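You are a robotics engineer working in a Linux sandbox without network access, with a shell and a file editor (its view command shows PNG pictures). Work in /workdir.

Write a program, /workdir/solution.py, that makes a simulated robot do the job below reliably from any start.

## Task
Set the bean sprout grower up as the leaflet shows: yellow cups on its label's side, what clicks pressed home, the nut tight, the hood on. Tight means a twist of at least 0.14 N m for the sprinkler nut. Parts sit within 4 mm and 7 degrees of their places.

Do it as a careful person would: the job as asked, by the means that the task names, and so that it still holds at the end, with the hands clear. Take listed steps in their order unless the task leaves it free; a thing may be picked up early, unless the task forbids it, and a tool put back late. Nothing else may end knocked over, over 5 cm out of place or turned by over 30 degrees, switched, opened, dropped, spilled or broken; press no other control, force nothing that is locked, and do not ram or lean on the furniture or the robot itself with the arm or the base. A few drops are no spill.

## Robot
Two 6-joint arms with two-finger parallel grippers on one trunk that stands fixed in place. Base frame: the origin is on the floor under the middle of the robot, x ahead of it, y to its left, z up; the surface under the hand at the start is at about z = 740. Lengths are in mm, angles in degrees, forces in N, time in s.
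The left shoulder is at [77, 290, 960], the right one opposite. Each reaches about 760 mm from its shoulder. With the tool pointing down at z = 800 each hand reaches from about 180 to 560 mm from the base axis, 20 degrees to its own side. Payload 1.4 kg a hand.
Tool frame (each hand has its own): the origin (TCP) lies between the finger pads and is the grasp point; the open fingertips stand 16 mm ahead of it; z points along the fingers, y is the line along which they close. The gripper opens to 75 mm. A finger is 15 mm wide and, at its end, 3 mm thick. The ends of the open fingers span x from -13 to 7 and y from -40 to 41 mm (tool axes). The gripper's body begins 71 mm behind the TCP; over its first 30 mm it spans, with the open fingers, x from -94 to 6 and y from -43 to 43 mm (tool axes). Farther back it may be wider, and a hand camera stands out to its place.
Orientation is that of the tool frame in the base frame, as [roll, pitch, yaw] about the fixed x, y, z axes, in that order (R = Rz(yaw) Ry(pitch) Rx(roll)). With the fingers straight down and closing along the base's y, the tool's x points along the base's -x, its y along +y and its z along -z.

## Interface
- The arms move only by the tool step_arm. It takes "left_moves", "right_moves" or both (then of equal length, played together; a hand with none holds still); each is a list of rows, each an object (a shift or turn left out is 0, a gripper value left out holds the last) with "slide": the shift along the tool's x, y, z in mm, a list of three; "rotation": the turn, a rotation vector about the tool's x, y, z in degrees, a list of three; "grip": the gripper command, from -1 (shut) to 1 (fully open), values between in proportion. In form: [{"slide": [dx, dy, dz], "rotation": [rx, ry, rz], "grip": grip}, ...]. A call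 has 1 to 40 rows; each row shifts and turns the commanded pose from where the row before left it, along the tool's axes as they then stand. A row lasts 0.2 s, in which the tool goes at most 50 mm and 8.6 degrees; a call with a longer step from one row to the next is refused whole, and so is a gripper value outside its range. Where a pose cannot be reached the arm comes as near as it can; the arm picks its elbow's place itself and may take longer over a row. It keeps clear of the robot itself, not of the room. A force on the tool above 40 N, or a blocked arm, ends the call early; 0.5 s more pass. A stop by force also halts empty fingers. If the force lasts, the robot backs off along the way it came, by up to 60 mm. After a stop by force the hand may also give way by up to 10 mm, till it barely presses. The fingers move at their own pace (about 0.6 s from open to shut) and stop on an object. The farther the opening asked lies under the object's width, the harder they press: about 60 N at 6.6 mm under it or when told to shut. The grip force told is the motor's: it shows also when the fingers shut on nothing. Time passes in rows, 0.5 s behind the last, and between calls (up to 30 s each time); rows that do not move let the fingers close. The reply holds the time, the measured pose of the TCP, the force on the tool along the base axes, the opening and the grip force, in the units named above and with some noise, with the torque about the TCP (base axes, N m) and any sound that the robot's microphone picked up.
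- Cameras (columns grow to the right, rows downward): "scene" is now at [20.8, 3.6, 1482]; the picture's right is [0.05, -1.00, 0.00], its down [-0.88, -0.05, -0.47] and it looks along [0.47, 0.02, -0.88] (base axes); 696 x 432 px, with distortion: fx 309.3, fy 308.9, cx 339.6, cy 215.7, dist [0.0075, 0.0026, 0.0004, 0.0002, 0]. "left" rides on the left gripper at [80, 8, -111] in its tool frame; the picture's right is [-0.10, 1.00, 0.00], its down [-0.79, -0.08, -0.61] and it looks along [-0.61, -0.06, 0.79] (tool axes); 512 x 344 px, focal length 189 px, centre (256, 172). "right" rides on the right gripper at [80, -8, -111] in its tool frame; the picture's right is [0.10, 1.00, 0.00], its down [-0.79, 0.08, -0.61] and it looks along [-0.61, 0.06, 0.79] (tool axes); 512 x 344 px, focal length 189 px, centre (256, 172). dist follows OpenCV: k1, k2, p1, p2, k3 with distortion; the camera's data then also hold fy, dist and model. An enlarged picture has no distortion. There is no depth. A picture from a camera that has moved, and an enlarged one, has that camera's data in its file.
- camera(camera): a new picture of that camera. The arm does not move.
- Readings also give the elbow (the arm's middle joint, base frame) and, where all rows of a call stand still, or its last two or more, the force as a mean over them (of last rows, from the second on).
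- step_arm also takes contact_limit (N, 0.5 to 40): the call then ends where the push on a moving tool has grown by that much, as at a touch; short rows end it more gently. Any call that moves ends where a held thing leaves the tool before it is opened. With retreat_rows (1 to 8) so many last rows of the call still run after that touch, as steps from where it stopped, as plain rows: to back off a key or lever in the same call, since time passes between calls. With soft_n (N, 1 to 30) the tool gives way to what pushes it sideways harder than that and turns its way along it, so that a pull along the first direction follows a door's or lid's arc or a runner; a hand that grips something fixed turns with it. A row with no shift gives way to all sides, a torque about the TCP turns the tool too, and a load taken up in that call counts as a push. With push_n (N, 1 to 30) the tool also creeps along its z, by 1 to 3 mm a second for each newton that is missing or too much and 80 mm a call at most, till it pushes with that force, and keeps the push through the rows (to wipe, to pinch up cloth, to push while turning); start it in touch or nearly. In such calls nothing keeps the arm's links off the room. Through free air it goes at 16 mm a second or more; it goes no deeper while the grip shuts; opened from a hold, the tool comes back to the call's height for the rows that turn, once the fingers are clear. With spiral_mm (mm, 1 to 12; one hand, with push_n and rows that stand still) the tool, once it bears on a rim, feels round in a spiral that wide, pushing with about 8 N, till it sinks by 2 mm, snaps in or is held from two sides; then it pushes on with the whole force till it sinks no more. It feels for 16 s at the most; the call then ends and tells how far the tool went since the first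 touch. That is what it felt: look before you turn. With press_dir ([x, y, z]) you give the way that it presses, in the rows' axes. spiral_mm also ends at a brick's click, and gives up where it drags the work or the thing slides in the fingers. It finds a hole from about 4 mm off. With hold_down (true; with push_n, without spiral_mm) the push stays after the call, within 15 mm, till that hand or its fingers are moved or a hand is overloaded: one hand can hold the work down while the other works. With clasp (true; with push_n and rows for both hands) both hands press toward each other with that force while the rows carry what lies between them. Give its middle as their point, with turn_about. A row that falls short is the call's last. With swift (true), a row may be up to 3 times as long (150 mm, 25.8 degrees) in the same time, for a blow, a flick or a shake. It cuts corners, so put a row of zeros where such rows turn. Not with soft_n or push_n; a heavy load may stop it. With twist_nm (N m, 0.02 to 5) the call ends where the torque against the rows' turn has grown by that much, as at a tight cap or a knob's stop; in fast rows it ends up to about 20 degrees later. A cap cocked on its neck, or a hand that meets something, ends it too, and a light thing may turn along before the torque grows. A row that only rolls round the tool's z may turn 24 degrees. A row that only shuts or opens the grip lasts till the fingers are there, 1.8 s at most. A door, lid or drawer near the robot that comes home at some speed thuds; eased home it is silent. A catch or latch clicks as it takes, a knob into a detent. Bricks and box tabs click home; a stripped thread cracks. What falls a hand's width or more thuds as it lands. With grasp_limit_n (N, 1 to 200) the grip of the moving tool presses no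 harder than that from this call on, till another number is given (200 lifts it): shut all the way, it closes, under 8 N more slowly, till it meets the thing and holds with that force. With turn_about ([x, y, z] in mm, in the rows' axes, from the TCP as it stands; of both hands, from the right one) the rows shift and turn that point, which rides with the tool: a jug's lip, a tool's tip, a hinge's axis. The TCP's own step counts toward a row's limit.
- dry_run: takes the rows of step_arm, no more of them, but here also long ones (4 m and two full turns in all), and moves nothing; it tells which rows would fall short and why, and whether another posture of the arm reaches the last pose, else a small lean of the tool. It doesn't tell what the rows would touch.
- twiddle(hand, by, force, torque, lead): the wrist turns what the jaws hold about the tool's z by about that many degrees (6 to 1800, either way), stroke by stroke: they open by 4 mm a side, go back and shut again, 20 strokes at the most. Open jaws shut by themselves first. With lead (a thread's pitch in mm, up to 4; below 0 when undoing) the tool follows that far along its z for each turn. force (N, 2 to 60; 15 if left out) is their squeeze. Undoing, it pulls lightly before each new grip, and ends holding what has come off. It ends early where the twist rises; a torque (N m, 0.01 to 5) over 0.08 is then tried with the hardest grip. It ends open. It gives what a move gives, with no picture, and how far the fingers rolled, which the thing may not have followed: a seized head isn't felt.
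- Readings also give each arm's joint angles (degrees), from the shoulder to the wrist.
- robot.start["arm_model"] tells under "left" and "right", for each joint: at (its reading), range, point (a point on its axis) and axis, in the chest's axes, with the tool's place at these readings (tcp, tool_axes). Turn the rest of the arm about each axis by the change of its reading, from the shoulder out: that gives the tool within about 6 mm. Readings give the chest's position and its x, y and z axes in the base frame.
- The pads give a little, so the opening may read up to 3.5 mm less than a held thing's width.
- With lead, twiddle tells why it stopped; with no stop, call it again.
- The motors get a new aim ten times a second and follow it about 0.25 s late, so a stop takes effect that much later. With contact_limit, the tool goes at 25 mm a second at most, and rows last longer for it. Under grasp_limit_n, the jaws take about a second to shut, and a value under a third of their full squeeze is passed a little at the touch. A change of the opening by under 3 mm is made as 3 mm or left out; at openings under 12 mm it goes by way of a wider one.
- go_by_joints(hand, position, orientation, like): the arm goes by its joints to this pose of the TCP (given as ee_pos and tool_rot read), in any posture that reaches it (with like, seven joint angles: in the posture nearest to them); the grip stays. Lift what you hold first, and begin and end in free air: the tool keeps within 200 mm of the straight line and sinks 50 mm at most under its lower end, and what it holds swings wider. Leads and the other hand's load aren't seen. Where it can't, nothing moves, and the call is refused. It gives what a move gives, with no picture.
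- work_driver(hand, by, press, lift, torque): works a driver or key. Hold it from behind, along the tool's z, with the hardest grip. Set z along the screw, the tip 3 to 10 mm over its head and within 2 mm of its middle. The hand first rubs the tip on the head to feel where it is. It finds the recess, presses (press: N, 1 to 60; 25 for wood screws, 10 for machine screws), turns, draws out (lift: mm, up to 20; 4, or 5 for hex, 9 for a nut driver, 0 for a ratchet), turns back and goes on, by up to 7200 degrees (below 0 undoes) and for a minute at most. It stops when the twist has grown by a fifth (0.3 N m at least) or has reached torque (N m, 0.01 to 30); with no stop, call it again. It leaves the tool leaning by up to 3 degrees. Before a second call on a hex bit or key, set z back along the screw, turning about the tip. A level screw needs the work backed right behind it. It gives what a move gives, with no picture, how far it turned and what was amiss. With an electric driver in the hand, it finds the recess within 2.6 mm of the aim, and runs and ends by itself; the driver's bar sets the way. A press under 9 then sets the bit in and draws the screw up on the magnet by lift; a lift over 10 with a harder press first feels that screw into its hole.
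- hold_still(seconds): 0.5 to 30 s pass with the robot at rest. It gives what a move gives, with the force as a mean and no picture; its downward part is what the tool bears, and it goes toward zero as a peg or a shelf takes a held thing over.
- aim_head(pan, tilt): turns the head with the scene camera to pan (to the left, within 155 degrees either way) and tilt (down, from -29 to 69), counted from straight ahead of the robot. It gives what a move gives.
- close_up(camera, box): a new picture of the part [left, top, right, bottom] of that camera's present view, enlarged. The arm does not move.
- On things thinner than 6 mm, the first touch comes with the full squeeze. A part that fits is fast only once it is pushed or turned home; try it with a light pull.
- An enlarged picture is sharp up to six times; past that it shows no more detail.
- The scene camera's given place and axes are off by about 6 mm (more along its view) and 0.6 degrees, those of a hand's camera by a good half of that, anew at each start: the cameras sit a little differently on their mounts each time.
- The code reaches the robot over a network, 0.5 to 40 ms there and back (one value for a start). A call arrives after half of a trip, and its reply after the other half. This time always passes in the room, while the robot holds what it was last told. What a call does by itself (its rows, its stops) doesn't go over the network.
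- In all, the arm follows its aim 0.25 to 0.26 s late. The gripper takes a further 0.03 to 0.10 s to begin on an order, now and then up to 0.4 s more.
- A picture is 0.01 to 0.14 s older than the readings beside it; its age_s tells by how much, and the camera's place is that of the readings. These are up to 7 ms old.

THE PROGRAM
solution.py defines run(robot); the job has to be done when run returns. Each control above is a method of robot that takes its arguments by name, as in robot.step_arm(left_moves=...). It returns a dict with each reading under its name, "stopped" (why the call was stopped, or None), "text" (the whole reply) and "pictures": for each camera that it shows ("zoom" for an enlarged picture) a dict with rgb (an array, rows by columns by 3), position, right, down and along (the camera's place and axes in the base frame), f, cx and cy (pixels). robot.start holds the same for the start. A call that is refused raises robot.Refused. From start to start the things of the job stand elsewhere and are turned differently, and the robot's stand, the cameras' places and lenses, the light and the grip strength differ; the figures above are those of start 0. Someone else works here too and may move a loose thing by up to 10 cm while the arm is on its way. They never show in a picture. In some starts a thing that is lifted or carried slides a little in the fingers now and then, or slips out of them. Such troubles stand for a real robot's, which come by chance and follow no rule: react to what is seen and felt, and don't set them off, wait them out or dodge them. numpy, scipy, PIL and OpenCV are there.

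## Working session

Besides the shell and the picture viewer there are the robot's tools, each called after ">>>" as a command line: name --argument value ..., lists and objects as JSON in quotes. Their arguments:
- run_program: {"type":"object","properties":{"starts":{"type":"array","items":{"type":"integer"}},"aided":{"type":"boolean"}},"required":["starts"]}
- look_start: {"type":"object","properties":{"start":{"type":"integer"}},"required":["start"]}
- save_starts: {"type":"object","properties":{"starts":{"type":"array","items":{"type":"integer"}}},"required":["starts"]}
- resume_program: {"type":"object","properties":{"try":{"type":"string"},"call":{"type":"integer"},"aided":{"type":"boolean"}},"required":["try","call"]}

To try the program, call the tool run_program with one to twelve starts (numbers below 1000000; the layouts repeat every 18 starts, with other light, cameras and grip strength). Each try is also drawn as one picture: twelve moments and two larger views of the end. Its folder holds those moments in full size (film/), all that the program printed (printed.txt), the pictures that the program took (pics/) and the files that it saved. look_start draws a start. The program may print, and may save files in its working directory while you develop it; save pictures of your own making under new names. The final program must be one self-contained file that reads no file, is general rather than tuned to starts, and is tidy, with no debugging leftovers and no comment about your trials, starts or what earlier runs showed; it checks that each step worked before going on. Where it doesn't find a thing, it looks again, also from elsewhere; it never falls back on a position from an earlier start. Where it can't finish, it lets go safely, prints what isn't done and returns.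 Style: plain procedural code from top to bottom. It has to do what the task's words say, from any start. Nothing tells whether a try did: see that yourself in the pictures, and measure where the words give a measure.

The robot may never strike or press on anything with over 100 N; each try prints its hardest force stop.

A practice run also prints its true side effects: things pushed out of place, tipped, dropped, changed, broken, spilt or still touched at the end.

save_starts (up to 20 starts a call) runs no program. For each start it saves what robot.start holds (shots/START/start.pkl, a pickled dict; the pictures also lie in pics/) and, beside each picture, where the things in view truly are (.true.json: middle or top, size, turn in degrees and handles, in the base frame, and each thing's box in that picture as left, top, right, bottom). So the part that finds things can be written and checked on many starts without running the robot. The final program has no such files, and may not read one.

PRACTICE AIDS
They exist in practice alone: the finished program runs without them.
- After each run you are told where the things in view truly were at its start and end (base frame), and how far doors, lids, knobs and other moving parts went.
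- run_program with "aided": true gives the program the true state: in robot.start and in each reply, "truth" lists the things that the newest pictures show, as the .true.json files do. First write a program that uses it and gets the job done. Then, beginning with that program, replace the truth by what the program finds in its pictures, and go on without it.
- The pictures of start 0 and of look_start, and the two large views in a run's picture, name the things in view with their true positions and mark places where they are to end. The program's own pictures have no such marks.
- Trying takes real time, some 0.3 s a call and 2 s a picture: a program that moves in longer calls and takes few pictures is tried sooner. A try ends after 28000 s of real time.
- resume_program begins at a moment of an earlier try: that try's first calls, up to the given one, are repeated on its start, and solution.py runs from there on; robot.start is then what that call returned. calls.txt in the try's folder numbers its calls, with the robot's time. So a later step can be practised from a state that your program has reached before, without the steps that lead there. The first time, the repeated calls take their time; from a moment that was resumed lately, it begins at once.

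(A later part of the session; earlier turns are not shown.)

```bash
cd /workdir; ls runs/003_start0 runs/003_start0/pics; cat runs/003_start0/calls.txt; head -20 runs/003_start0/printed.txt
cat > dev/mont.py <<'EOF'
import sys
from PIL import Image, ImageDraw
def mont(files, out, cols=2, scale=1.0):
    ims=[Image.open(f).convert('RGB') for f in files]
    W=int(max(i.width for i in ims)*scale);H=int(max(i.height for i in ims)*scale)
    rows=(len(ims)+cols-1)//cols
    m=Image.new('RGB',(W*cols,H*rows))
    for k,i in enumerate(ims):
        i=i.resize((int(i.width*scale),int(i.height*scale)),Image.LANCZOS)
        ImageDraw.Draw(i).text((2,2),'/'.join(files[k].split('/')[-1:]),fill=(255,0,255))
        m.paste(i,((k%cols)*W,(k//cols)*H))
    m.save(out)
if __name__=='__main__':
    mont(sys.argv[4:],sys.argv[1],int(sys.argv[2]),float(sys.argv[3]))
EOF
python3 dev/mont.py pics/a.png 2 1 $(ls runs/003_start0/pics/*zoom*.png | tail -7) $(ls runs/003_start0/pics/*scene.png | tail -1)
python3 dev/mont.py pics/b.png 1 2 $(ls runs/003_start0/pics/*zoom*.png | head -1)
```

```text
runs/003_start0:
calls.txt
film
film.png
pics
printed.txt
solution.py

runs/003_start0/pics:
000_left.json
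000_left.png
000_right.json
000_right.png
000_scene.json
000_scene.png
004_scene.json
004_scene.png
005_zoom.json
005_zoom.png
006_zoom.json
006_zoom.png
007_zoom.json
007_zoom.png
008_zoom.json
008_zoom.png
009_zoom.json
009_zoom.png
010_zoom.json
010_zoom.png
011_zoom.json
011_zoom.png
012_zoom.json
012_zoom.png
1 1.6 s go_by_joints
2 3.1 s go_by_joints
3 4.3 s aim_head
4 4.3 s camera
5 4.3 s close_up
6 4.4 s close_up
7 4.4 s close_up
8 4.5 s close_up
9 4.5 s close_up
10 4.5 s close_up
11 4.6 s close_up
12 4.6 s close_up
t: 1.6
left_ee_pos: [234.6, 483.3, 1018.4]
left_tool_rot: [179.3, 0.1, -177.5]
left_wrist_force: [2.7, 2.4, 1.5]
left_moment: [0.06, -0.02, 0.03]
left_width: 75.0
left_finger_force: 0.1
left_joint angles: [-40.0, 3.1, 0.0, 92.6, 83.8, 90.5, -37.5]
left_elbow: [86.1, 321.9, 1223.9]
right_ee_pos: [315.4, -102.8, 974.0]
right_tool_rot: [179.4, -0.2, -179.2]
right_wrist_force: [-1.1, -0.2, 0.2]
right_moment: [0.01, 0.02, 0.0]
right_width: 75.0
right_finger_force: 0.0
right_joint angles: [33.2, 19.0, 0.0, 83.7, 77.2, 89.4, 32.4]
right_elbow: [149.2, -241.9, 1210.0]
chest position: [0.2, 0.1, 960.0]
chest axes: [[1.0, 0.0001, 0.0], [-0.0001, 1.0, 0.0], [0.0, 0.0, 1.0]]
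head pan, tilt: [3.1, 62.1]
```

View /workdir/pics/a.png

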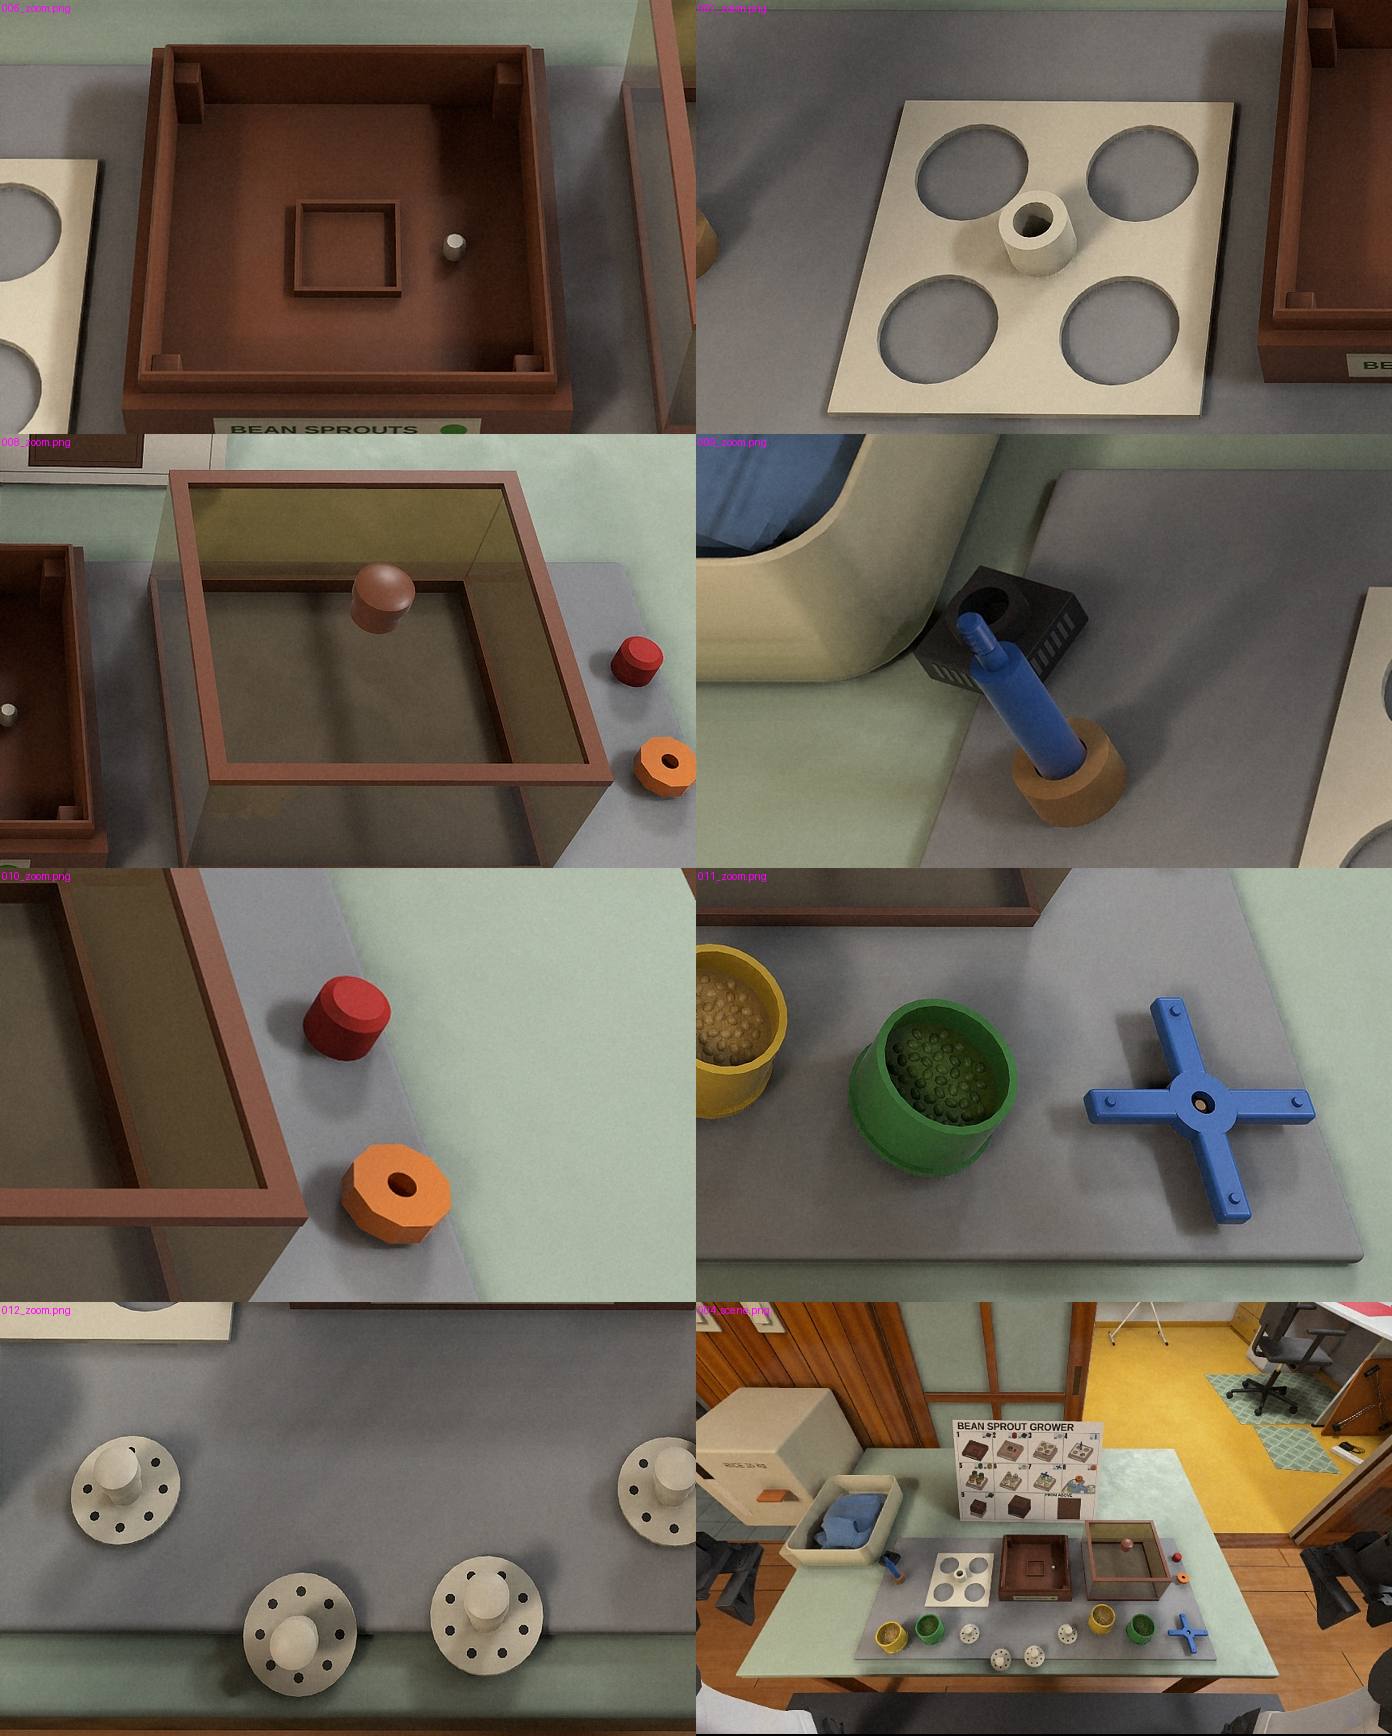

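View /workdir/pics/b.png

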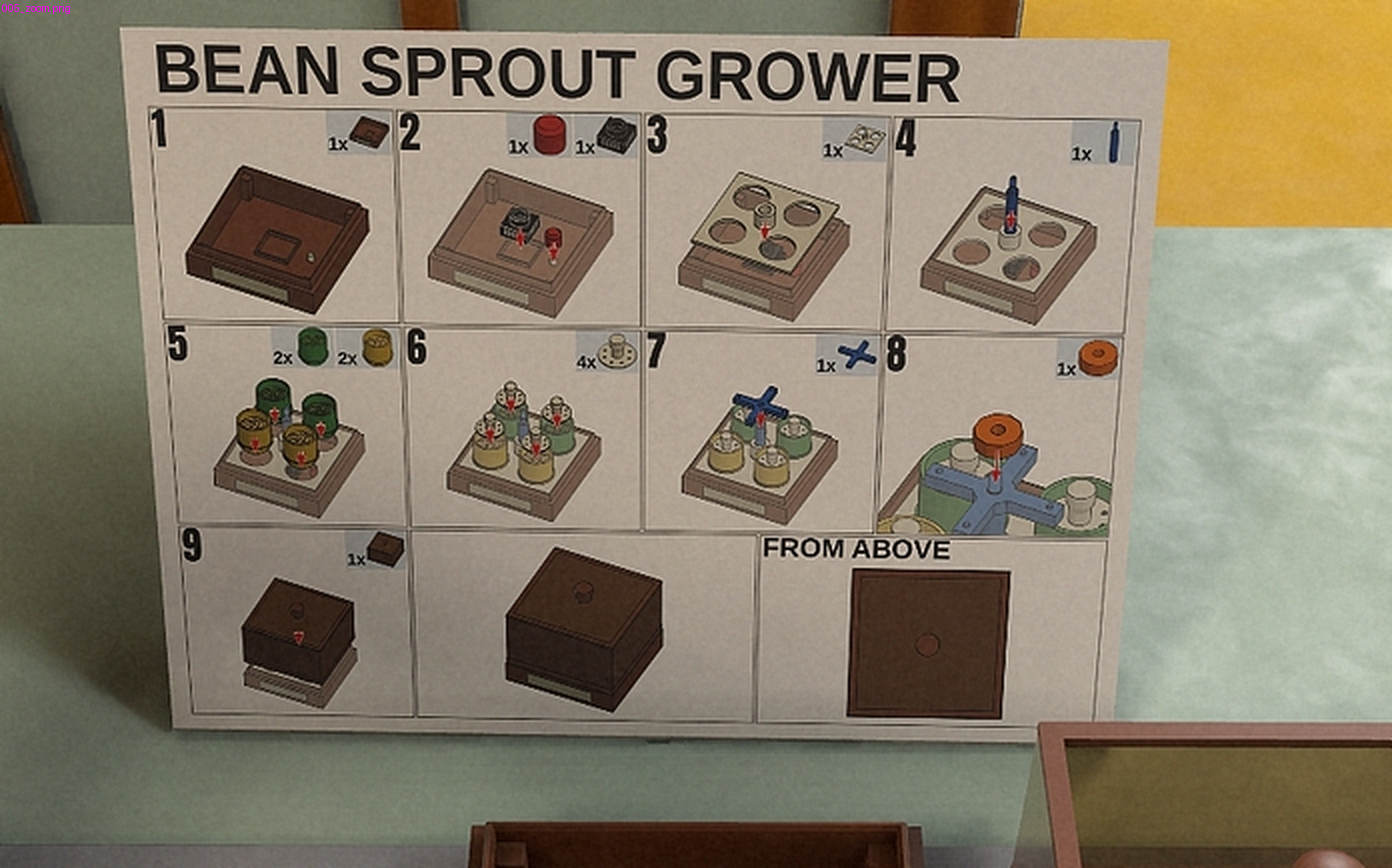

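View /workdir/runs/003_start0/film.png

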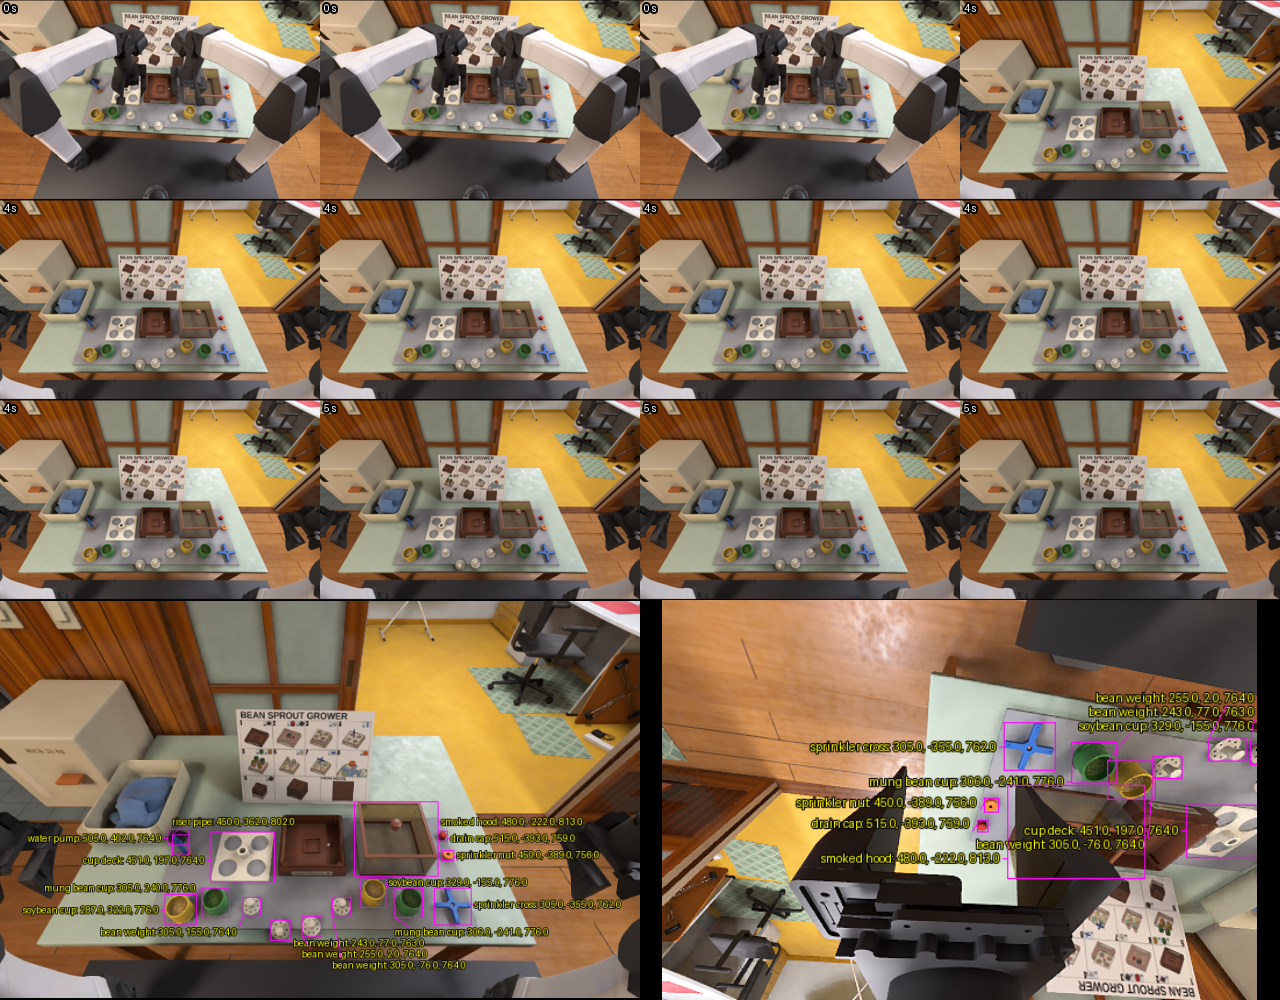

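```bash
cd /workdir; ls -la runs/003_start0/film; python3 -c "
import numpy, scipy, cv2, PIL; print(numpy.__version__, scipy.__version__, cv2.__version__, PIL.__version__)"; python3 -c "import matplotlib; print(matplotlib.__version__)"; python3 -c "import torch"; python3 -c "import sklearn"; python3 -c "import numba"; which gcc g++ cc; df -h /workdir | tail -1
```

```text
total 3752
drwxr-xr-x 2 agent agent   4096 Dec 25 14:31 .
drwxr-xr-x 4 agent agent   4096 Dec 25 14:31 ..
-rw-r--r-- 1 agent agent 299769 Jan  1  1970 00_0s.png
-rw-r--r-- 1 agent agent 299769 Jan  1  1970 01_0s.png
-rw-r--r-- 1 agent agent 299769 Jan  1  1970 02_0s.png
-rw-r--r-- 1 agent agent 325007 Jan  1  1970 03_4s.png
-rw-r--r-- 1 agent agent 325007 Jan  1  1970 04_4s.png
-rw-r--r-- 1 agent agent 325007 Jan  1  1970 05_4s.png
-rw-r--r-- 1 agent agent 325007 Jan  1  1970 06_4s.png
-rw-r--r-- 1 agent agent 325007 Jan  1  1970 07_4s.png
-rw-r--r-- 1 agent agent 325007 Jan  1  1970 08_4s.png
-rw-r--r-- 1 agent agent 319239 Jan  1  1970 09_5s.png
-rw-r--r-- 1 agent agent 319239 Jan  1  1970 10_5s.png
-rw-r--r-- 1 agent agent 319239 Jan  1  1970 11_5s.png
2.3.5 1.16.1 4.12.0 12.3.0
/dev/vda        252G  1.4G   80G   2% /Traceback (most recent call last):
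  File "<string>", line 1, in <module>
    import matplotlib; print(matplotlib.__version__)
    ^^^^^^^^^^^^^^^^^
ModuleNotFoundError: No module named 'matplotlib'
Traceback (most recent call last):
  File "<string>", line 1, in <module>
    import torch
ModuleNotFoundError: No module named 'torch'
Traceback (most recent call last):
  File "<string>", line 1, in <module>
    import sklearn
ModuleNotFoundError: No module named 'sklearn'
Traceback (most recent call last):
  File "<string>", line 1, in <module>
    import numba
ModuleNotFoundError: No module named 'numba'
which: no gcc in (/usr/local/sbin:/usr/local/bin:/usr/sbin:/usr/bin:/sbin:/bin)
which: no g++ in (/usr/local/sbin:/usr/local/bin:/usr/sbin:/usr/bin:/sbin:/bin)
which: no cc in (/usr/local/sbin:/usr/local/bin:/usr/sbin:/usr/bin:/sbin:/bin)
```

```bash
cd /workdir; cat > solution.py <<'EOF'
import numpy as np, pickle, time
from scipy.spatial.transform import Rotation as Rot
LOG=[]
def pose(r,h):
    T=np.eye(4); T[:3,:3]=Rot.from_euler('xyz',r[h+'_tool_rot'],degrees=True).as_matrix(); T[:3,3]=r[h+'_ee_pos']; return T
def tool(p,yaw,pitch):
    T=np.eye(4); T[:3,:3]=(Rot.from_euler('z',yaw,degrees=True)*Rot.from_euler('y',180-pitch,degrees=True)).as_matrix(); T[:3,3]=p; return T
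def rows(A,B,mm=30,deg=6):
    w=Rot.from_matrix(A[:3,:3].T@B[:3,:3]).as_rotvec(degrees=True); d=B[:3,3]-A[:3,3]
    n=int(max(np.linalg.norm(d)/mm,np.linalg.norm(w)/deg))+1
    out=[]
    for i in range(n):
        R=A[:3,:3]@Rot.from_rotvec(w*i/n,degrees=True).as_matrix()
        out.append({'slide':(R.T@d/n).tolist(),'rotation':(w/n).tolist()})
    return out
def run(robot):
    def call(name,tag='',**k):
        t=time.time(); r=getattr(robot,name)(**k)
        LOG.append((name,tag,k,{a:b for a,b in r.items() if a!='pictures'},list(r.get('pictures',{}).keys()),time.time()-t))
        return r
    r=robot.start
    r=call('go_by_joints',hand='right',position=[230,-480,1020],orientation=[180,0,180])
    h='left'
    C=pose(r,h)
    for T in (tool([400,200,930],-20,10),tool([480,0,900],-35,25),tool([480,0,850],-35,25)):
        r=call('step_arm','big',left_moves=rows(C,T)); C=T
        LOG[-1][3]['cmd']=C.copy()
        r=call('hold_still','hold',seconds=1.0)
        LOG[-1][3]['cmd']=C.copy()
    print(r['text']); print(LOG[-2][3]['text'][-300:], LOG[-2][4])
    for ax in range(3):
        for s in (1,1,1,1,1,1,-1,-1,-1,-1,-1,-1,-1,-1,-1,-1,-1,-1,2,2,2):
            T=C.copy(); T[ax,3]+=s*1.5
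            r=call('step_arm','small%d'%ax,left_moves=rows(C,T)); C=T
            LOG[-1][3]['cmd']=C.copy()
    for s in (1,1,1,1,-1,-1,-1,-1,-1,-1,-1,-1,2,2):
        T=C.copy(); T[:3,:3]=Rot.from_euler('z',s,degrees=True).as_matrix()@C[:3,:3]
        r=call('step_arm','yaw',left_moves=rows(C,T)); C=T
        LOG[-1][3]['cmd']=C.copy()
    pickle.dump(LOG,open('log.pkl','wb'))
EOF
```

```text
(no output)
```

>>> run_program --starts '[0]'

```text
start 0: the program ran to its end; ended at 68 s after 84 calls; force stops 0; side effects: none; picture: runs/004_start0/film.png
truly, at the start (base frame, mm): cup deck middle [451.0, 197.0, 764.0], turned -90.0 degrees; soybean cup middle [287.0, 322.0, 776.0], turned -100.0 degrees; bean weight middle [305.0, 155.0, 764.0], turned -90.0 degrees; soybean cup middle [329.0, -155.0, 776.0], turned 39.0 degrees; bean weight middle [243.0, 77.0, 763.0], turned -180.0 degrees; mung bean cup middle [306.0, -241.0, 776.0], turned -90.0 degrees; bean weight middle [255.0, 2.0, 764.0], turned 113.0 degrees; mung bean cup middle [305.0, 240.0, 776.0], turned -90.0 degrees; bean weight middle [305.0, -76.0, 764.0], turned -90.0 degrees; sprinkler cross middle [305.0, -355.0, 762.0], turned -90.0 degrees; smoked hood middle [480.0, -222.0, 813.0], turned -90.0 degrees; drain cap middle [515.0, -393.0, 759.0], turned -2.0 degrees; water pump middle [505.0, 402.0, 764.0], turned 162.0 degrees; riser pipe middle [450.0, 362.0, 802.0], turned -90.0 degrees; sprinkler nut middle [450.0, -389.0, 756.0], turned 2.0 degrees; grey sprouter board middle [420.0, 0.0, 754.0], turned -90.0 degrees
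truly, at the end (base frame, mm): cup deck middle [451.0, 197.0, 764.0], turned -90.0 degrees; soybean cup middle [287.0, 322.0, 776.0], turned -100.0 degrees; bean weight middle [305.0, 155.0, 764.0], turned -90.0 degrees; soybean cup middle [329.0, -155.0, 776.0], turned 39.0 degrees; bean weight middle [243.0, 77.0, 763.0], turned -180.0 degrees; mung bean cup middle [306.0, -241.0, 776.0], turned -90.0 degrees; bean weight middle [255.0, 2.0, 764.0], turned 113.0 degrees; mung bean cup middle [305.0, 240.0, 776.0], turned -90.0 degrees; bean weight middle [305.0, -76.0, 764.0], turned -90.0 degrees; sprinkler cross middle [305.0, -355.0, 762.0], turned -90.0 degrees; smoked hood middle [480.0, -222.0, 813.0], turned -90.0 degrees; drain cap middle [515.0, -393.0, 759.0], turned -2.0 degrees; water pump middle [505.0, 402.0, 764.0], turned 162.0 degrees; riser pipe middle [450.0, 362.0, 802.0], turned -90.0 degrees; sprinkler nut middle [450.0, -389.0, 756.0], turned 2.0 degrees; sprouter tank middle [480.0, 0.0, 774.0], turned -90.0 degrees
t: 10.8
left_ee_pos: [479.6, -1.1, 857.7]
left_tool_rot: [-179.6, 25.3, 144.6]
left_wrist_force: [0.8, -0.5, 1.3]
left_mean force: [0.31, 0.11, 1.17]
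left_moment: [0.0, 0.04, -0.06]
left_width: 75.0
left_finger_force: 0.0
left_joint angles: [35.5, 45.1, 0.0, 70.8, 38.9, 89.7, 0.1]
left_elbow: [228.1, 180.0, 1146.2]
right_ee_pos: [233.0, -483.4, 1018.3]
right_tool_rot: [-179.7, 0.0, 179.7]
right_wrist_force: [1.8, -2.1, 0.7]
right_mean force: [2.14, -1.65, 1.46]
right_moment: [-0.01, 0.02, -0.01]
right_width: 75.0
right_finger_force: 0.0
right_joint angles: [-40.1, 2.9, 0.0, 92.9, 84.0, 90.2, -39.8]
right_elbow: [86.1, -322.0, 1224.0]
chest position: [0.2, 0.1, 960.0]
chest axes: [[1.0, 0.0, 0.0], [0.0, 1.0, 0.0], [0.0, 0.0, 1.0]]
head pan, tilt: [3.1, 62.1]
_force: 0.1
right_joint angles: [-40.1, 2.9, 0.0, 92.9, 84.0, 90.2, -39.8]
right_elbow: [86.1, -322.0, 1224.0]
left joints allow a turn about the tool's z of: [120.0, -120.0]
chest position: [0.2, 0.1, 960.0]
chest axes: [[1.0, 0.0, 0.0], [0.0, 1.0, 0.0], [0.0, 0.0, 1.0]]
head pan, tilt: [3.1, 62.1] []
```

```bash
cd /workdir; D=$(ls -d runs/*|tail -1); ls $D; ls $D/pics | wc -l; python3 -c "
import pickle,numpy as np,glob
from scipy.spatial.transform import Rotation as Rot
np.set_printoptions(precision=1,suppress=True,linewidth=200)
L=pickle.load(open(glob.glob('$D/**/log.pkl',recursive=True)[0],'rb'))
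for n,tag,k,r,p,t in L[1:]:
    C=r['cmd']; R=Rot.from_euler('xyz',r['left_tool_rot'],degrees=True).as_matrix()
    print(tag,r['t'],C[:3,3],np.array(r['left_ee_pos'])-C[:3,3],Rot.from_matrix(R@C[:3,:3].T).as_rotvec(degrees=True),r['left_wrist_force'],'%.1f'%t)
print(p)
" | awk 'NR<=29 || NR>48'
```

```text
calls.txt
film
film.png
log.pkl
pics
printed.txt
solution.py
6
big 3.1 [400. 200. 930.] [-2.   0.4  8.9] [-0.  -0.4  2. ] [0.3, -0.6, 1.7] 1.1
hold 4.6 [400. 200. 930.] [0.3 1.1 8.8] [ 0.1 -1.   0.8] [-0.3, -0.7, 0.7] 1.1
big 6.8 [480.   0. 900.] [-5.4  3.3  3.2] [ 0.   0.7 -0.6] [-5.1, 1.8, -0.8] 1.8
hold 8.3 [480.   0. 900.] [-5.3  3.1  3.3] [ 0.   0.7 -0.6] [-4.3, 3.1, -0.4] 1.3
big 9.2 [480.   0. 850.] [-4.7  2.1  6.4] [ 0.3  1.  -0.6] [-0.3, 0.5, 0.6] 0.8
hold 10.8 [480.   0. 850.] [-0.4 -1.1  7.7] [-0.5 -0.  -0.6] [0.8, -0.5, 1.3] 1.0
small0 11.5 [481.5   0.  850. ] [-1.7 -0.6  7.3] [-0.5 -0.  -0.5] [-1.8, 0.8, 0.6] 0.5
small0 12.2 [483.   0. 850.] [-2.8 -0.2  7.3] [-0.4  0.  -0.5] [-3.5, 2.2, 0.4] 0.5
small0 13.0 [484.5   0.  850. ] [-4.1 -0.2  6.5] [-0.4  0.  -0.5] [-3.9, 2.7, -0.4] 1.0
small0 13.7 [486.   0. 850.] [-4.6 -0.5  5.4] [-0.4  0.1 -0.5] [-5.7, 2.8, -0.6] 0.6
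small0 14.4 [487.5   0.  850. ] [-3.6 -1.1  6.2] [-0.6 -0.2 -0.4] [-5.3, 3.4, 0.0] 0.6
small0 15.2 [489.   0. 850.] [-2.8 -1.   5.9] [-0.6 -0.3 -0.2] [-4.9, 3.8, -0.9] 0.6
small0 15.9 [487.5   0.  850. ] [-1.3 -1.   6. ] [-0.6 -0.3 -0.2] [-4.7, 1.9, 0.2] 0.6
small0 16.6 [486.   0. 850.] [ 0.1 -1.2  6.1] [-0.6 -0.3 -0.2] [-1.6, 1.7, 0.4] 0.6
small0 17.4 [484.5   0.  850. ] [ 1.1 -1.8  6.3] [-0.6 -0.3 -0.3] [0.5, 0.0, 0.8] 0.6
small0 18.1 [483.   0. 850.] [ 1.3 -1.1  4.7] [-0.5 -0.1 -0.3] [0.9, -2.2, 0.7] 1.0
small0 18.9 [481.5   0.  850. ] [ 0.2 -0.   2. ] [-0.2  0.3 -0.4] [2.5, -1.6, 0.6] 0.6
small0 19.6 [480.   0. 850.] [-0.1  0.7  0.3] [-0.   0.6 -0.4] [2.4, -2.3, 0.5] 0.6
small0 20.3 [478.5   0.  850. ] [-0.2  1.3 -2.2] [ 0.2  0.9 -0.5] [4.0, -2.6, 0.6] 0.5
small0 21.1 [477.   0. 850.] [-0.5  2.5 -4.6] [ 0.3  1.1 -0.5] [3.4, -1.4, 1.0] 0.6
small0 21.8 [475.5   0.  850. ] [-0.8  3.4 -7. ] [ 0.5  1.4 -0.5] [3.6, -2.0, 0.3] 0.6
small0 22.5 [474.   0. 850.] [-1.8  3.7 -9.8] [ 0.7  1.7 -0.6] [4.0, -2.7, -0.2] 0.6
small0 23.3 [472.5   0.  850. ] [ -2.2   3.8 -11.8] [ 0.9  1.8 -0.5] [3.6, -3.2, -0.3] 0.9
small0 24.0 [471.   0. 850.] [ -1.5   3.1 -12.3] [ 0.9  1.8 -0.6] [4.9, -2.9, -0.7] 0.6
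small0 24.8 [474.   0. 850.] [ -4.3   3.2 -12.3] [ 0.9  1.8 -0.5] [3.9, -2.8, -1.1] 0.6
small0 25.5 [477.   0. 850.] [ -6.8   3.9 -12.5] [ 0.9  1.9 -0.5] [-1.0, 1.1, -1.4] 0.6
small0 26.2 [480.   0. 850.] [-4.7  1.7 -7.5] [ 0.3  1.1 -0.4] [-1.8, 1.3, -1.0] 0.7
small1 27.0 [480.    1.5 850. ] [-3.7 -0.2 -6.4] [ 0.2  0.9 -0.3] [-1.1, 0.7, -1.3] 0.6
small1 27.7 [480.   3. 850.] [-3.5 -1.5 -6.4] [ 0.2  0.9 -0.3] [0.0, 0.3, -0.8] 0.6
small2 42.4 [480.    0.  851.5] [ 0.5 -4.2  0.5] [-0.5 -0.  -0.3] [3.2, -2.9, 0.7] 0.5
small2 43.1 [480.   0. 853.] [ 0.5 -4.1 -1. ] [-0.5 -0.  -0.3] [2.4, -2.4, 0.3] 0.6
small2 43.9 [480.    0.  854.5] [ 0.6 -4.  -2.5] [-0.5 -0.  -0.3] [1.5, -0.8, 0.0] 0.9
small2 44.6 [480.   0. 856.] [ 0.6 -4.  -3.9] [-0.5 -0.  -0.3] [1.7, -1.1, -0.2] 0.7
small2 45.4 [480.    0.  857.5] [-0.6 -3.2 -6. ] [-0.2  0.3 -0.3] [0.4, 0.3, -1.1] 0.7
small2 46.1 [480.   0. 859.] [-1.7 -2.2 -7.8] [-0.1  0.5 -0.3] [0.3, 0.5, -1.8] 0.6
small2 46.8 [480.    0.  857.5] [-1.7 -2.  -6.3] [-0.1  0.5 -0.3] [1.0, -0.9, -0.9] 0.7
small2 47.6 [480.   0. 856.] [-1.7 -2.1 -4.8] [-0.1  0.5 -0.3] [0.6, -0.7, 0.3] 0.6
small2 48.3 [480.    0.  854.5] [-1.7 -2.  -3.3] [-0.1  0.5 -0.3] [0.7, -0.5, 0.1] 0.6
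small2 49.0 [480.   0. 853.] [-1.7 -2.  -1.9] [-0.1  0.5 -0.3] [1.6, -0.7, 0.2] 0.9
small2 49.8 [480.    0.  851.5] [-1.8 -2.  -0.4] [-0.1  0.5 -0.3] [1.7, -1.1, 0.2] 0.6
small2 50.5 [480.   0. 850.] [-1.8 -1.9  1. ] [-0.1  0.5 -0.3] [2.6, -2.2, 1.1] 0.6
small2 51.2 [480.    0.  848.5] [-1.2 -2.3  2.6] [-0.2  0.4 -0.3] [2.5, -2.1, 1.1] 0.6
small2 52.0 [480.   0. 847.] [-1.2 -2.3  3.3] [-0.2  0.4 -0.3] [1.2, -1.9, 0.5] 0.6
small2 52.8 [480.    0.  845.5] [-0.8 -2.6  4.7] [-0.3  0.2 -0.3] [2.3, -1.7, 0.9] 0.7
small2 53.5 [480.   0. 844.] [-0.9 -2.4  4.8] [-0.3  0.2 -0.3] [2.1, -2.3, 1.5] 0.6
small2 54.3 [480.    0.  842.5] [ 0.1 -3.1  6.3] [-0.4  0.  -0.3] [0.6, -1.1, 1.5] 0.9
small2 55.1 [480.   0. 841.] [ 0.4 -3.4  7.6] [-0.5 -0.  -0.3] [2.1, -0.9, 1.7] 0.5
small2 55.9 [480.   0. 844.] [-1.2 -2.1  2.4] [-0.3  0.2 -0.3] [0.0, 0.7, 1.2] 0.6
small2 56.6 [480.   0. 847.] [-1.1 -2.  -0.5] [-0.3  0.2 -0.3] [-0.9, 1.4, -0.7] 0.5
small2 57.3 [480.   0. 850.] [-1.3 -1.8 -3.5] [-0.3  0.2 -0.3] [-2.0, 1.2, -0.6] 0.5
yaw 58.3 [480.   0. 850.] [-2.2 -0.8 -3.5] [ 0.1  0.4 -1.1] [-0.4, 0.1, -1.2] 0.9
yaw 59.0 [480.   0. 850.] [-1.8 -0.4 -3.4] [ 0.1  0.4 -1.1] [-0.1, 0.1, -0.7] 0.7
yaw 59.7 [480.   0. 850.] [-1.7 -0.3 -3.3] [ 0.1  0.3 -1. ] [0.2, 0.6, 0.3] 0.8
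yaw 60.6 [480.   0. 850.] [-1.5 -0.2 -3.7] [ 0.1  0.3 -0.8] [0.2, 0.2, -0.9] 0.6
yaw 61.3 [480.   0. 850.] [-1.4 -0.2 -3.7] [0.1 0.3 0.3] [1.0, 0.7, 0.0] 0.5
yaw 62.0 [480.   0. 850.] [-0.9  0.6 -3.5] [0.2 0.3 0.9] [-0.6, -0.4, -0.1] 0.5
yaw 62.8 [480.   0. 850.] [-0.5  1.  -3.6] [0.3 0.2 1.1] [-2.2, 1.2, -0.6] 0.6
yaw 63.7 [480.   0. 850.] [-0.7  0.8 -3.5] [0.4 0.1 1. ] [-2.9, 1.2, -0.6] 0.6
yaw 64.7 [480.   0. 850.] [-1.2 -0.  -3.3] [0.2 0.2 0.8] [-2.2, 0.8, -1.0] 0.7
yaw 65.4 [480.   0. 850.] [-1.1  0.2 -3.2] [0.2 0.2 0.8] [-1.7, -0.5, -1.0] 1.1
yaw 66.2 [480.   0. 850.] [-1.   0.3 -3.2] [0.4 0.1 0.9] [-1.8, 0.1, -0.5] 0.7
yaw 67.0 [480.   0. 850.] [-1.5 -0.5 -3.1] [0.3 0.2 0.8] [-0.9, 0.0, -0.2] 0.6
yaw 67.7 [480.   0. 850.] [-1.3 -0.4 -3.1] [ 0.3  0.1 -1. ] [-2.0, 1.1, -1.3] 0.5
yaw 68.4 [480.   0. 850.] [-1.5 -0.8 -3. ] [ 0.   0.3 -1.3] [-2.3, 1.1, -0.7] 0.5
[]
```

```bash
cd /workdir; cat > dev/an1.py <<'EOF'
import pickle,numpy as np,glob,sys
from scipy.spatial.transform import Rotation as Rot
from scipy.optimize import least_squares
np.set_printoptions(precision=2,suppress=True,linewidth=200)
st=pickle.load(open('shots/0/start.pkl','rb'))
M=st['arm_model']['left']
idx=[0,1,3,4,5,6]
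def fk(q,M=M):
    R=np.eye(3);p=np.zeros(3)
    for k,i in enumerate(idx):
        a=np.array(M['axis'][i]);a=a/np.linalg.norm(a);c=np.array(M['point'][i])
        Rk=Rot.from_rotvec(a*(q[k]-M['at'][i]),degrees=True).as_matrix()
        p=p+R@(c-Rk@c);R=R@Rk
    T=np.eye(4);T[:3,:3]=R@np.array(M['tool_axes']).T;T[:3,3]=R@M['tcp']+p+[0.2,0.1,960];return T
def ik(T,q0):
    def f(q):
        A=fk(q);return np.r_[A[:3,3]-T[:3,3],Rot.from_matrix(A[:3,:3]@T[:3,:3].T).as_rotvec()*200]
    return least_squares(f,q0).x
if __name__=='__main__':
  for h in ('left','right'):
    m=st['arm_model'][h]
    q0=np.array([0,0,90,90,90,0.])
    R=np.eye(3);p=np.zeros(3)
    for k,i in enumerate(idx):
        a=np.array(m['axis'][i]);c=np.array(m['point'][i])
        print(h,k,R@c+p,np.round(R@a,3))
        Rk=Rot.from_rotvec(a/np.linalg.norm(a)*(q0[k]-m['at'][i]),degrees=True).as_matrix()
        p=p+R@(c-Rk@c);R=R@Rk
    print(fk(q0,m)[:3].T.ravel())
  L=pickle.load(open('runs/004_start0/log.pkl','rb'))
  for n,tag,k,r,p,t in L[1:30]:
    q=np.array(r['left_joint angles'])[idx]
    print(tag,'fkerr',fk(q)[:3,3]-r['left_ee_pos'],'q',q,'cmd-q',ik(r['cmd'],q)-q)
EOF
python3 dev/an1.py
```

```text
left 0 [ 60.  300.  -40.9] [ 0.  0. -1.]
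left 1 [ 79.96 300.01   0.  ] [-0.  1.  0.]
left 2 [ 79.98 299.98 264.06] [-0.  1.  0.]
left 3 [324.97 299.97 323.97] [-0.  1. -0.]
left 4 [364.5  300.05 249.99] [1. 0. 0.]
left 5 [325.   299.97 214.66] [-0.  0.  1.]
[  -1.     -0.     -0.      0.      1.      0.      0.     -0.     -1.    281.22  300.14 1043.75]
right 0 [  60.  -300.   -40.9] [0. 0. 1.]
right 1 [  80.   -299.92   -0.  ] [0. 1. 0.]
right 2 [  79.93 -299.99  264.02] [0. 1. 0.]
right 3 [ 325.02 -299.94  324.  ] [0. 1. 0.]
right 4 [ 364.49 -300.02  250.03] [-1.  0. -0.]
right 5 [ 324.98 -300.05  214.7 ] [ 0. -0. -1.]
[  -1.      0.     -0.      0.      1.     -0.      0.     -0.     -1.    281.19 -299.95 1043.73]
big fkerr [-0.19  0.26  0.23] q [16.5 17.9 92.2 59.5 89.8 -1.4] cmd-q [ 0.06  1.14  0.57 -1.29 -0.4  -1.99]
hold fkerr [ 0.27 -0.13 -0.23] q [16.5 18.  92.2 58.9 89.8 -2.8] cmd-q [ 0.06  1.04  0.57 -0.69 -0.4  -0.59]
big fkerr [-0.17 -0.11 -0.5 ] q [35.5 42.7 64.3 48.7 89.6  0.1] cmd-q [ 0.1   1.05 -1.03 -0.72  0.65  0.44]
hold fkerr [-0.27  0.09 -0.6 ] q [35.5 42.7 64.3 48.7 89.6  0.1] cmd-q [ 0.1   1.05 -1.03 -0.72  0.65  0.44]
big fkerr [ 0.57  0.41 -0.03] q [35.5 45.1 70.7 40.2 89.7  0.1] cmd-q [ 0.1   0.6   0.67 -2.26  0.55  0.44]
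hold fkerr [ 0.23  0.79 -0.51] q [35.5 45.1 70.8 38.9 89.7  0.1] cmd-q [ 0.1   0.6   0.57 -0.96  0.55  0.44]
small0 fkerr [ 0.44 -0.    0.43] q [35.5 45.1 70.7 38.9 89.7  0.1] cmd-q [-0.    0.9   0.13 -0.72  0.51  0.35]
small0 fkerr [ 0.25  0.2  -0.43] q [35.4 45.2 70.7 38.9 89.6  0.1] cmd-q [-0.    1.11 -0.42 -0.49  0.57  0.26]
small0 fkerr [0.32 0.01 0.04] q [35.4 45.3 70.6 38.9 89.6  0.1] cmd-q [-0.11  1.32 -0.88 -0.24  0.52  0.17]
small0 fkerr [-0.23 -0.01  0.05] q [35.4 45.6 70.3 39.  89.6  0.1] cmd-q [-0.21  1.34 -1.14 -0.1   0.48  0.07]
small0 fkerr [ 0.23 -0.4   0.42] q [35.3 45.9 69.6 39.  89.6  0.1] cmd-q [-0.21  1.36 -1.    0.15  0.44 -0.02]
small0 fkerr [ 0.43 -0.04 -0.07] q [35.1 46.3 69.1 39.  89.6  0.1] cmd-q [-0.11  1.27 -1.07  0.4   0.39 -0.11]
small0 fkerr [0.17 0.14 0.17] q [35.1 46.2 69.2 39.  89.6  0.1] cmd-q [-0.01  1.06 -0.6   0.15  0.44 -0.02]
small0 fkerr [0.27 0.34 0.07] q [35.1 46.2 69.2 39.  89.6  0.1] cmd-q [ 0.09  0.74 -0.04 -0.1   0.48  0.07]
small0 fkerr [ 0.25  0.2  -0.13] q [35.2 46.2 69.2 39.  89.6  0.1] cmd-q [ 0.09  0.42  0.52 -0.34  0.52  0.17]
small0 fkerr [0.39 0.31 0.28] q [35.2 46.1 69.6 38.9 89.6  0.1] cmd-q [ 0.2   0.21  0.68 -0.49  0.57  0.26]
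small0 fkerr [0.57 0.17 0.29] q [35.3 46.1 70.1 38.9 89.7  0.1] cmd-q [ 0.2  -0.1   0.73 -0.72  0.51  0.35]
small0 fkerr [ 0.19 -0.09 -0.15] q [35.4 46.1 70.5 38.9 89.7  0.1] cmd-q [ 0.2  -0.4   0.87 -0.96  0.55  0.44]
small0 fkerr [ 0.37  0.32 -0.11] q [35.4 46.1 71.  38.7 89.7  0.1] cmd-q [ 0.3  -0.71  0.9  -0.99  0.6   0.54]
small0 fkerr [0.47 0.33 0.18] q [35.4 46.  71.6 38.5 89.7  0.1] cmd-q [ 0.41 -0.91  0.84 -1.02  0.64  0.63]
small0 fkerr [-0.17 -0.02 -0.37] q [35.5 46.  72.2 38.3 89.7  0.2] cmd-q [ 0.41 -1.21  0.76 -1.05  0.68  0.63]
small0 fkerr [ 0.42 -0.05  0.44] q [35.6 45.9 72.8 38.  89.7  0.2] cmd-q [ 0.42 -1.4   0.68 -0.97  0.73  0.72]
small0 fkerr [0.28 0.13 0.03] q [35.7 45.9 73.3 37.8 89.7  0.3] cmd-q [ 0.42 -1.7   0.7  -0.99  0.77  0.72]
small0 fkerr [0.59 0.36 0.11] q [35.8 45.9 73.4 37.7 89.8  0.4] cmd-q [ 0.43 -1.99  1.11 -1.11  0.72  0.71]
small0 fkerr [0.39 0.26 0.11] q [35.8 45.9 73.4 37.7 89.8  0.4] cmd-q [ 0.22 -1.4   0.08 -0.67  0.63  0.52]
small0 fkerr [ 0.33  0.33 -0.12] q [35.7 46.  73.3 37.8 89.8  0.4] cmd-q [ 0.11 -0.91 -0.86 -0.32  0.54  0.33]
small0 fkerr [ 0.48 -0.14  0.62] q [35.6 46.  72.2 37.8 89.8  0.4] cmd-q [ 0.   -0.3  -0.83  0.14  0.45  0.14]
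small1 fkerr [0.43 0.68 0.05] q [35.5 46.  72.1 37.8 89.8  0.4] cmd-q [-0.04 -0.52 -0.35 -0.03  0.39  0.01]
small1 fkerr [0.23 0.48 0.05] q [35.5 46.  72.1 37.8 89.8  0.4] cmd-q [-0.19 -0.74  0.03 -0.19  0.33 -0.12]
```

```bash
cd /workdir; cat > dev/an2.py <<'EOF'
import sys; sys.path.insert(0,'dev')
from an1 import *
L=pickle.load(open('runs/004_start0/log.pkl','rb'))
X=[];Y=[];Q=[]
for n,tag,k,r,p,t in L[1:]:
    q=np.array(r['left_joint angles'])[idx]
    T=np.eye(4);T[:3,:3]=Rot.from_euler('xyz',r['left_tool_rot'],degrees=True).as_matrix();T[:3,3]=r['left_ee_pos']
    q=ik(T,q)
    J=np.zeros((6,6))
    for j in range(6):
        dq=np.zeros(6);dq[j]=1e-3;A=fk(q+dq)
        J[:,j]=np.r_[(A[:3,3]-T[:3,3])/1000,Rot.from_matrix(A[:3,:3]@T[:3,:3].T).as_rotvec()]/np.radians(1e-3)
    tau=J.T@np.r_[r['left_wrist_force'],r['left_moment']]
    X.append(ik(r['cmd'],q)-q);Y.append(tau);Q.append(q)
X=np.array(X);Y=np.array(Y);Q=np.array(Q)
for j in range(6):
    c=np.polyfit(X[6:,j],Y[6:,j],1);print(j,'Nm/rad %.1f'%(c[0]*57.3),'zero at %.2f'%(-c[1]/c[0]),'res %.3f'%np.std(np.polyval(c,X[6:,j])-Y[6:,j]),'range',X[6:,j].min().round(2),X[6:,j].max().round(2))
    d=np.diff(Q[:,j])[5:];x=X[6:,j]
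    print('   +',x[d>0.12]);print('   -',x[d<-0.12])
EOF
python3 dev/an2.py
```

```text
0 Nm/rad -14.7 zero at 0.13 res 0.262 range -0.33 0.46
   + [0.4  0.38 0.09 0.4  0.39 0.3 ]
   - [-0.15 -0.01 -0.26 -0.31 -0.03 -0.11]
1 Nm/rad 14.1 zero at -0.52 res 0.554 range -1.93 1.43
   + [1.16 1.29 1.43 1.37]
   - []
2 Nm/rad -76.7 zero at 0.02 res 0.430 range -1.28 1.36
   + [ 0.59  0.53  0.81  0.88  0.74  0.68  0.67  0.64  0.99  0.57  0.76 -1.09  1.01  0.97  0.89  0.4  -0.45 -0.4 ]
   - [-0.4  -1.05 -1.24 -1.23 -0.88 -0.92 -0.33 -0.96 -0.75 -0.99 -0.95 -0.93 -1.2   1.21 -0.26]
3 Nm/rad 48.6 zero at -0.15 res 0.556 range -1.25 0.8
   + [-0.56 -0.13 -0.33 -0.8   0.06  0.79  0.68  0.71  0.13]
   - [-0.2   0.3  -0.41 -1.   -0.96 -0.95 -1.02 -0.97 -1.05 -0.51  0.09 -0.95 -1.08 -1.04 -1.01 -1.13 -1.25 -0.49  0.29]
4 Nm/rad 3.4 zero at 0.75 res 0.083 range -0.73 0.74
   + [0.59 0.62 0.52 0.44 0.2  0.69]
   - [-0.64 -0.73 -0.51 -0.39 -0.55]
5 Nm/rad -3.7 zero at -0.05 res 0.034 range -0.97 1.06
   + [0.61 0.64 0.82 0.88 0.86 0.69 1.06]
   - [-0.87 -0.97 -0.94 -0.88 -0.82 -0.9  -0.94]
```

```bash
cd /workdir; cat >> dev/an2.py <<'EOF'
print()
def jac(q):
    T=fk(q);J=np.zeros((6,6))
    for j in range(6):
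        dq=np.zeros(6);dq[j]=1e-3;A=fk(q+dq)
        J[:,j]=np.r_[(A[:3,3]-T[:3,3])/1000,Rot.from_matrix(A[:3,:3]@T[:3,:3].T).as_rotvec()]/np.radians(1e-3)
    return J
W=np.array([np.r_[l[3]['left_wrist_force'],l[3]['left_moment']] for l in L[1:]])[6:]
X=X[6:];Q=Q[6:]
for name,sl in (('force',slice(0,3)),('moment',slice(3,6))):
    A=np.concatenate([np.c_[(np.linalg.inv(jac(q)).T*np.radians(x))[sl],np.eye(3)] for q,x in zip(Q,X)]);b=W[:,sl].ravel()
    c=np.linalg.lstsq(A,b,rcond=None)[0];print(name,c,'res',np.std(A@c-b),np.std(b))
A=np.c_[X,np.ones(len(X))]
c=np.linalg.lstsq(A,W,rcond=None)[0];print(c.T,np.std(A@c-W,axis=0),np.std(W,axis=0))
print(np.linalg.inv(jac(Q[5])).T*np.radians(1)*[80,80,80,10,10,10])
EOF
python3 dev/an2.py | tail -15
```

```text
force [ -7.86 -27.04 -19.43  -6.57 -40.14   1.32  -0.51   0.05  -0.08] res 0.6831468880384405 1.8618654572306494
moment [ 1.4   0.02  0.37 -1.89 -1.52 -2.87 -0.   -0.   -0.01] res 0.022336862319747307 0.03416042524104374
[[ 0.47 -1.72  2.24  0.01  1.88 -0.74 -0.98]
 [-0.01  1.05 -1.56  0.35 -0.33  0.36  0.31]
 [ 0.86  0.71  1.04 -0.09  0.42 -0.5  -0.11]
 [ 0.02  0.01  0.   -0.04 -0.04  0.01  0.  ]
 [-0.   -0.   -0.01 -0.05  0.03 -0.01 -0.01]
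 [-0.03  0.    0.    0.   -0.   -0.04 -0.01]] [0.8  0.67 0.4  0.02 0.02 0.02] [2.54 1.83 0.78 0.03 0.03 0.04]
[[-1.64  5.14 -9.11  0.5  -0.09 -0.19]
 [-2.33 -3.61  6.4  -0.35 -0.13 -0.26]
 [ 0.   -1.3  -3.35  0.58  0.    0.  ]
 [ 0.39  0.8  -1.64  0.2   0.15 -0.02]
 [-0.28  1.14 -2.32  0.29 -0.11  0.01]
 [ 0.09 -0.01  0.02 -0.    0.08  0.17]]
```

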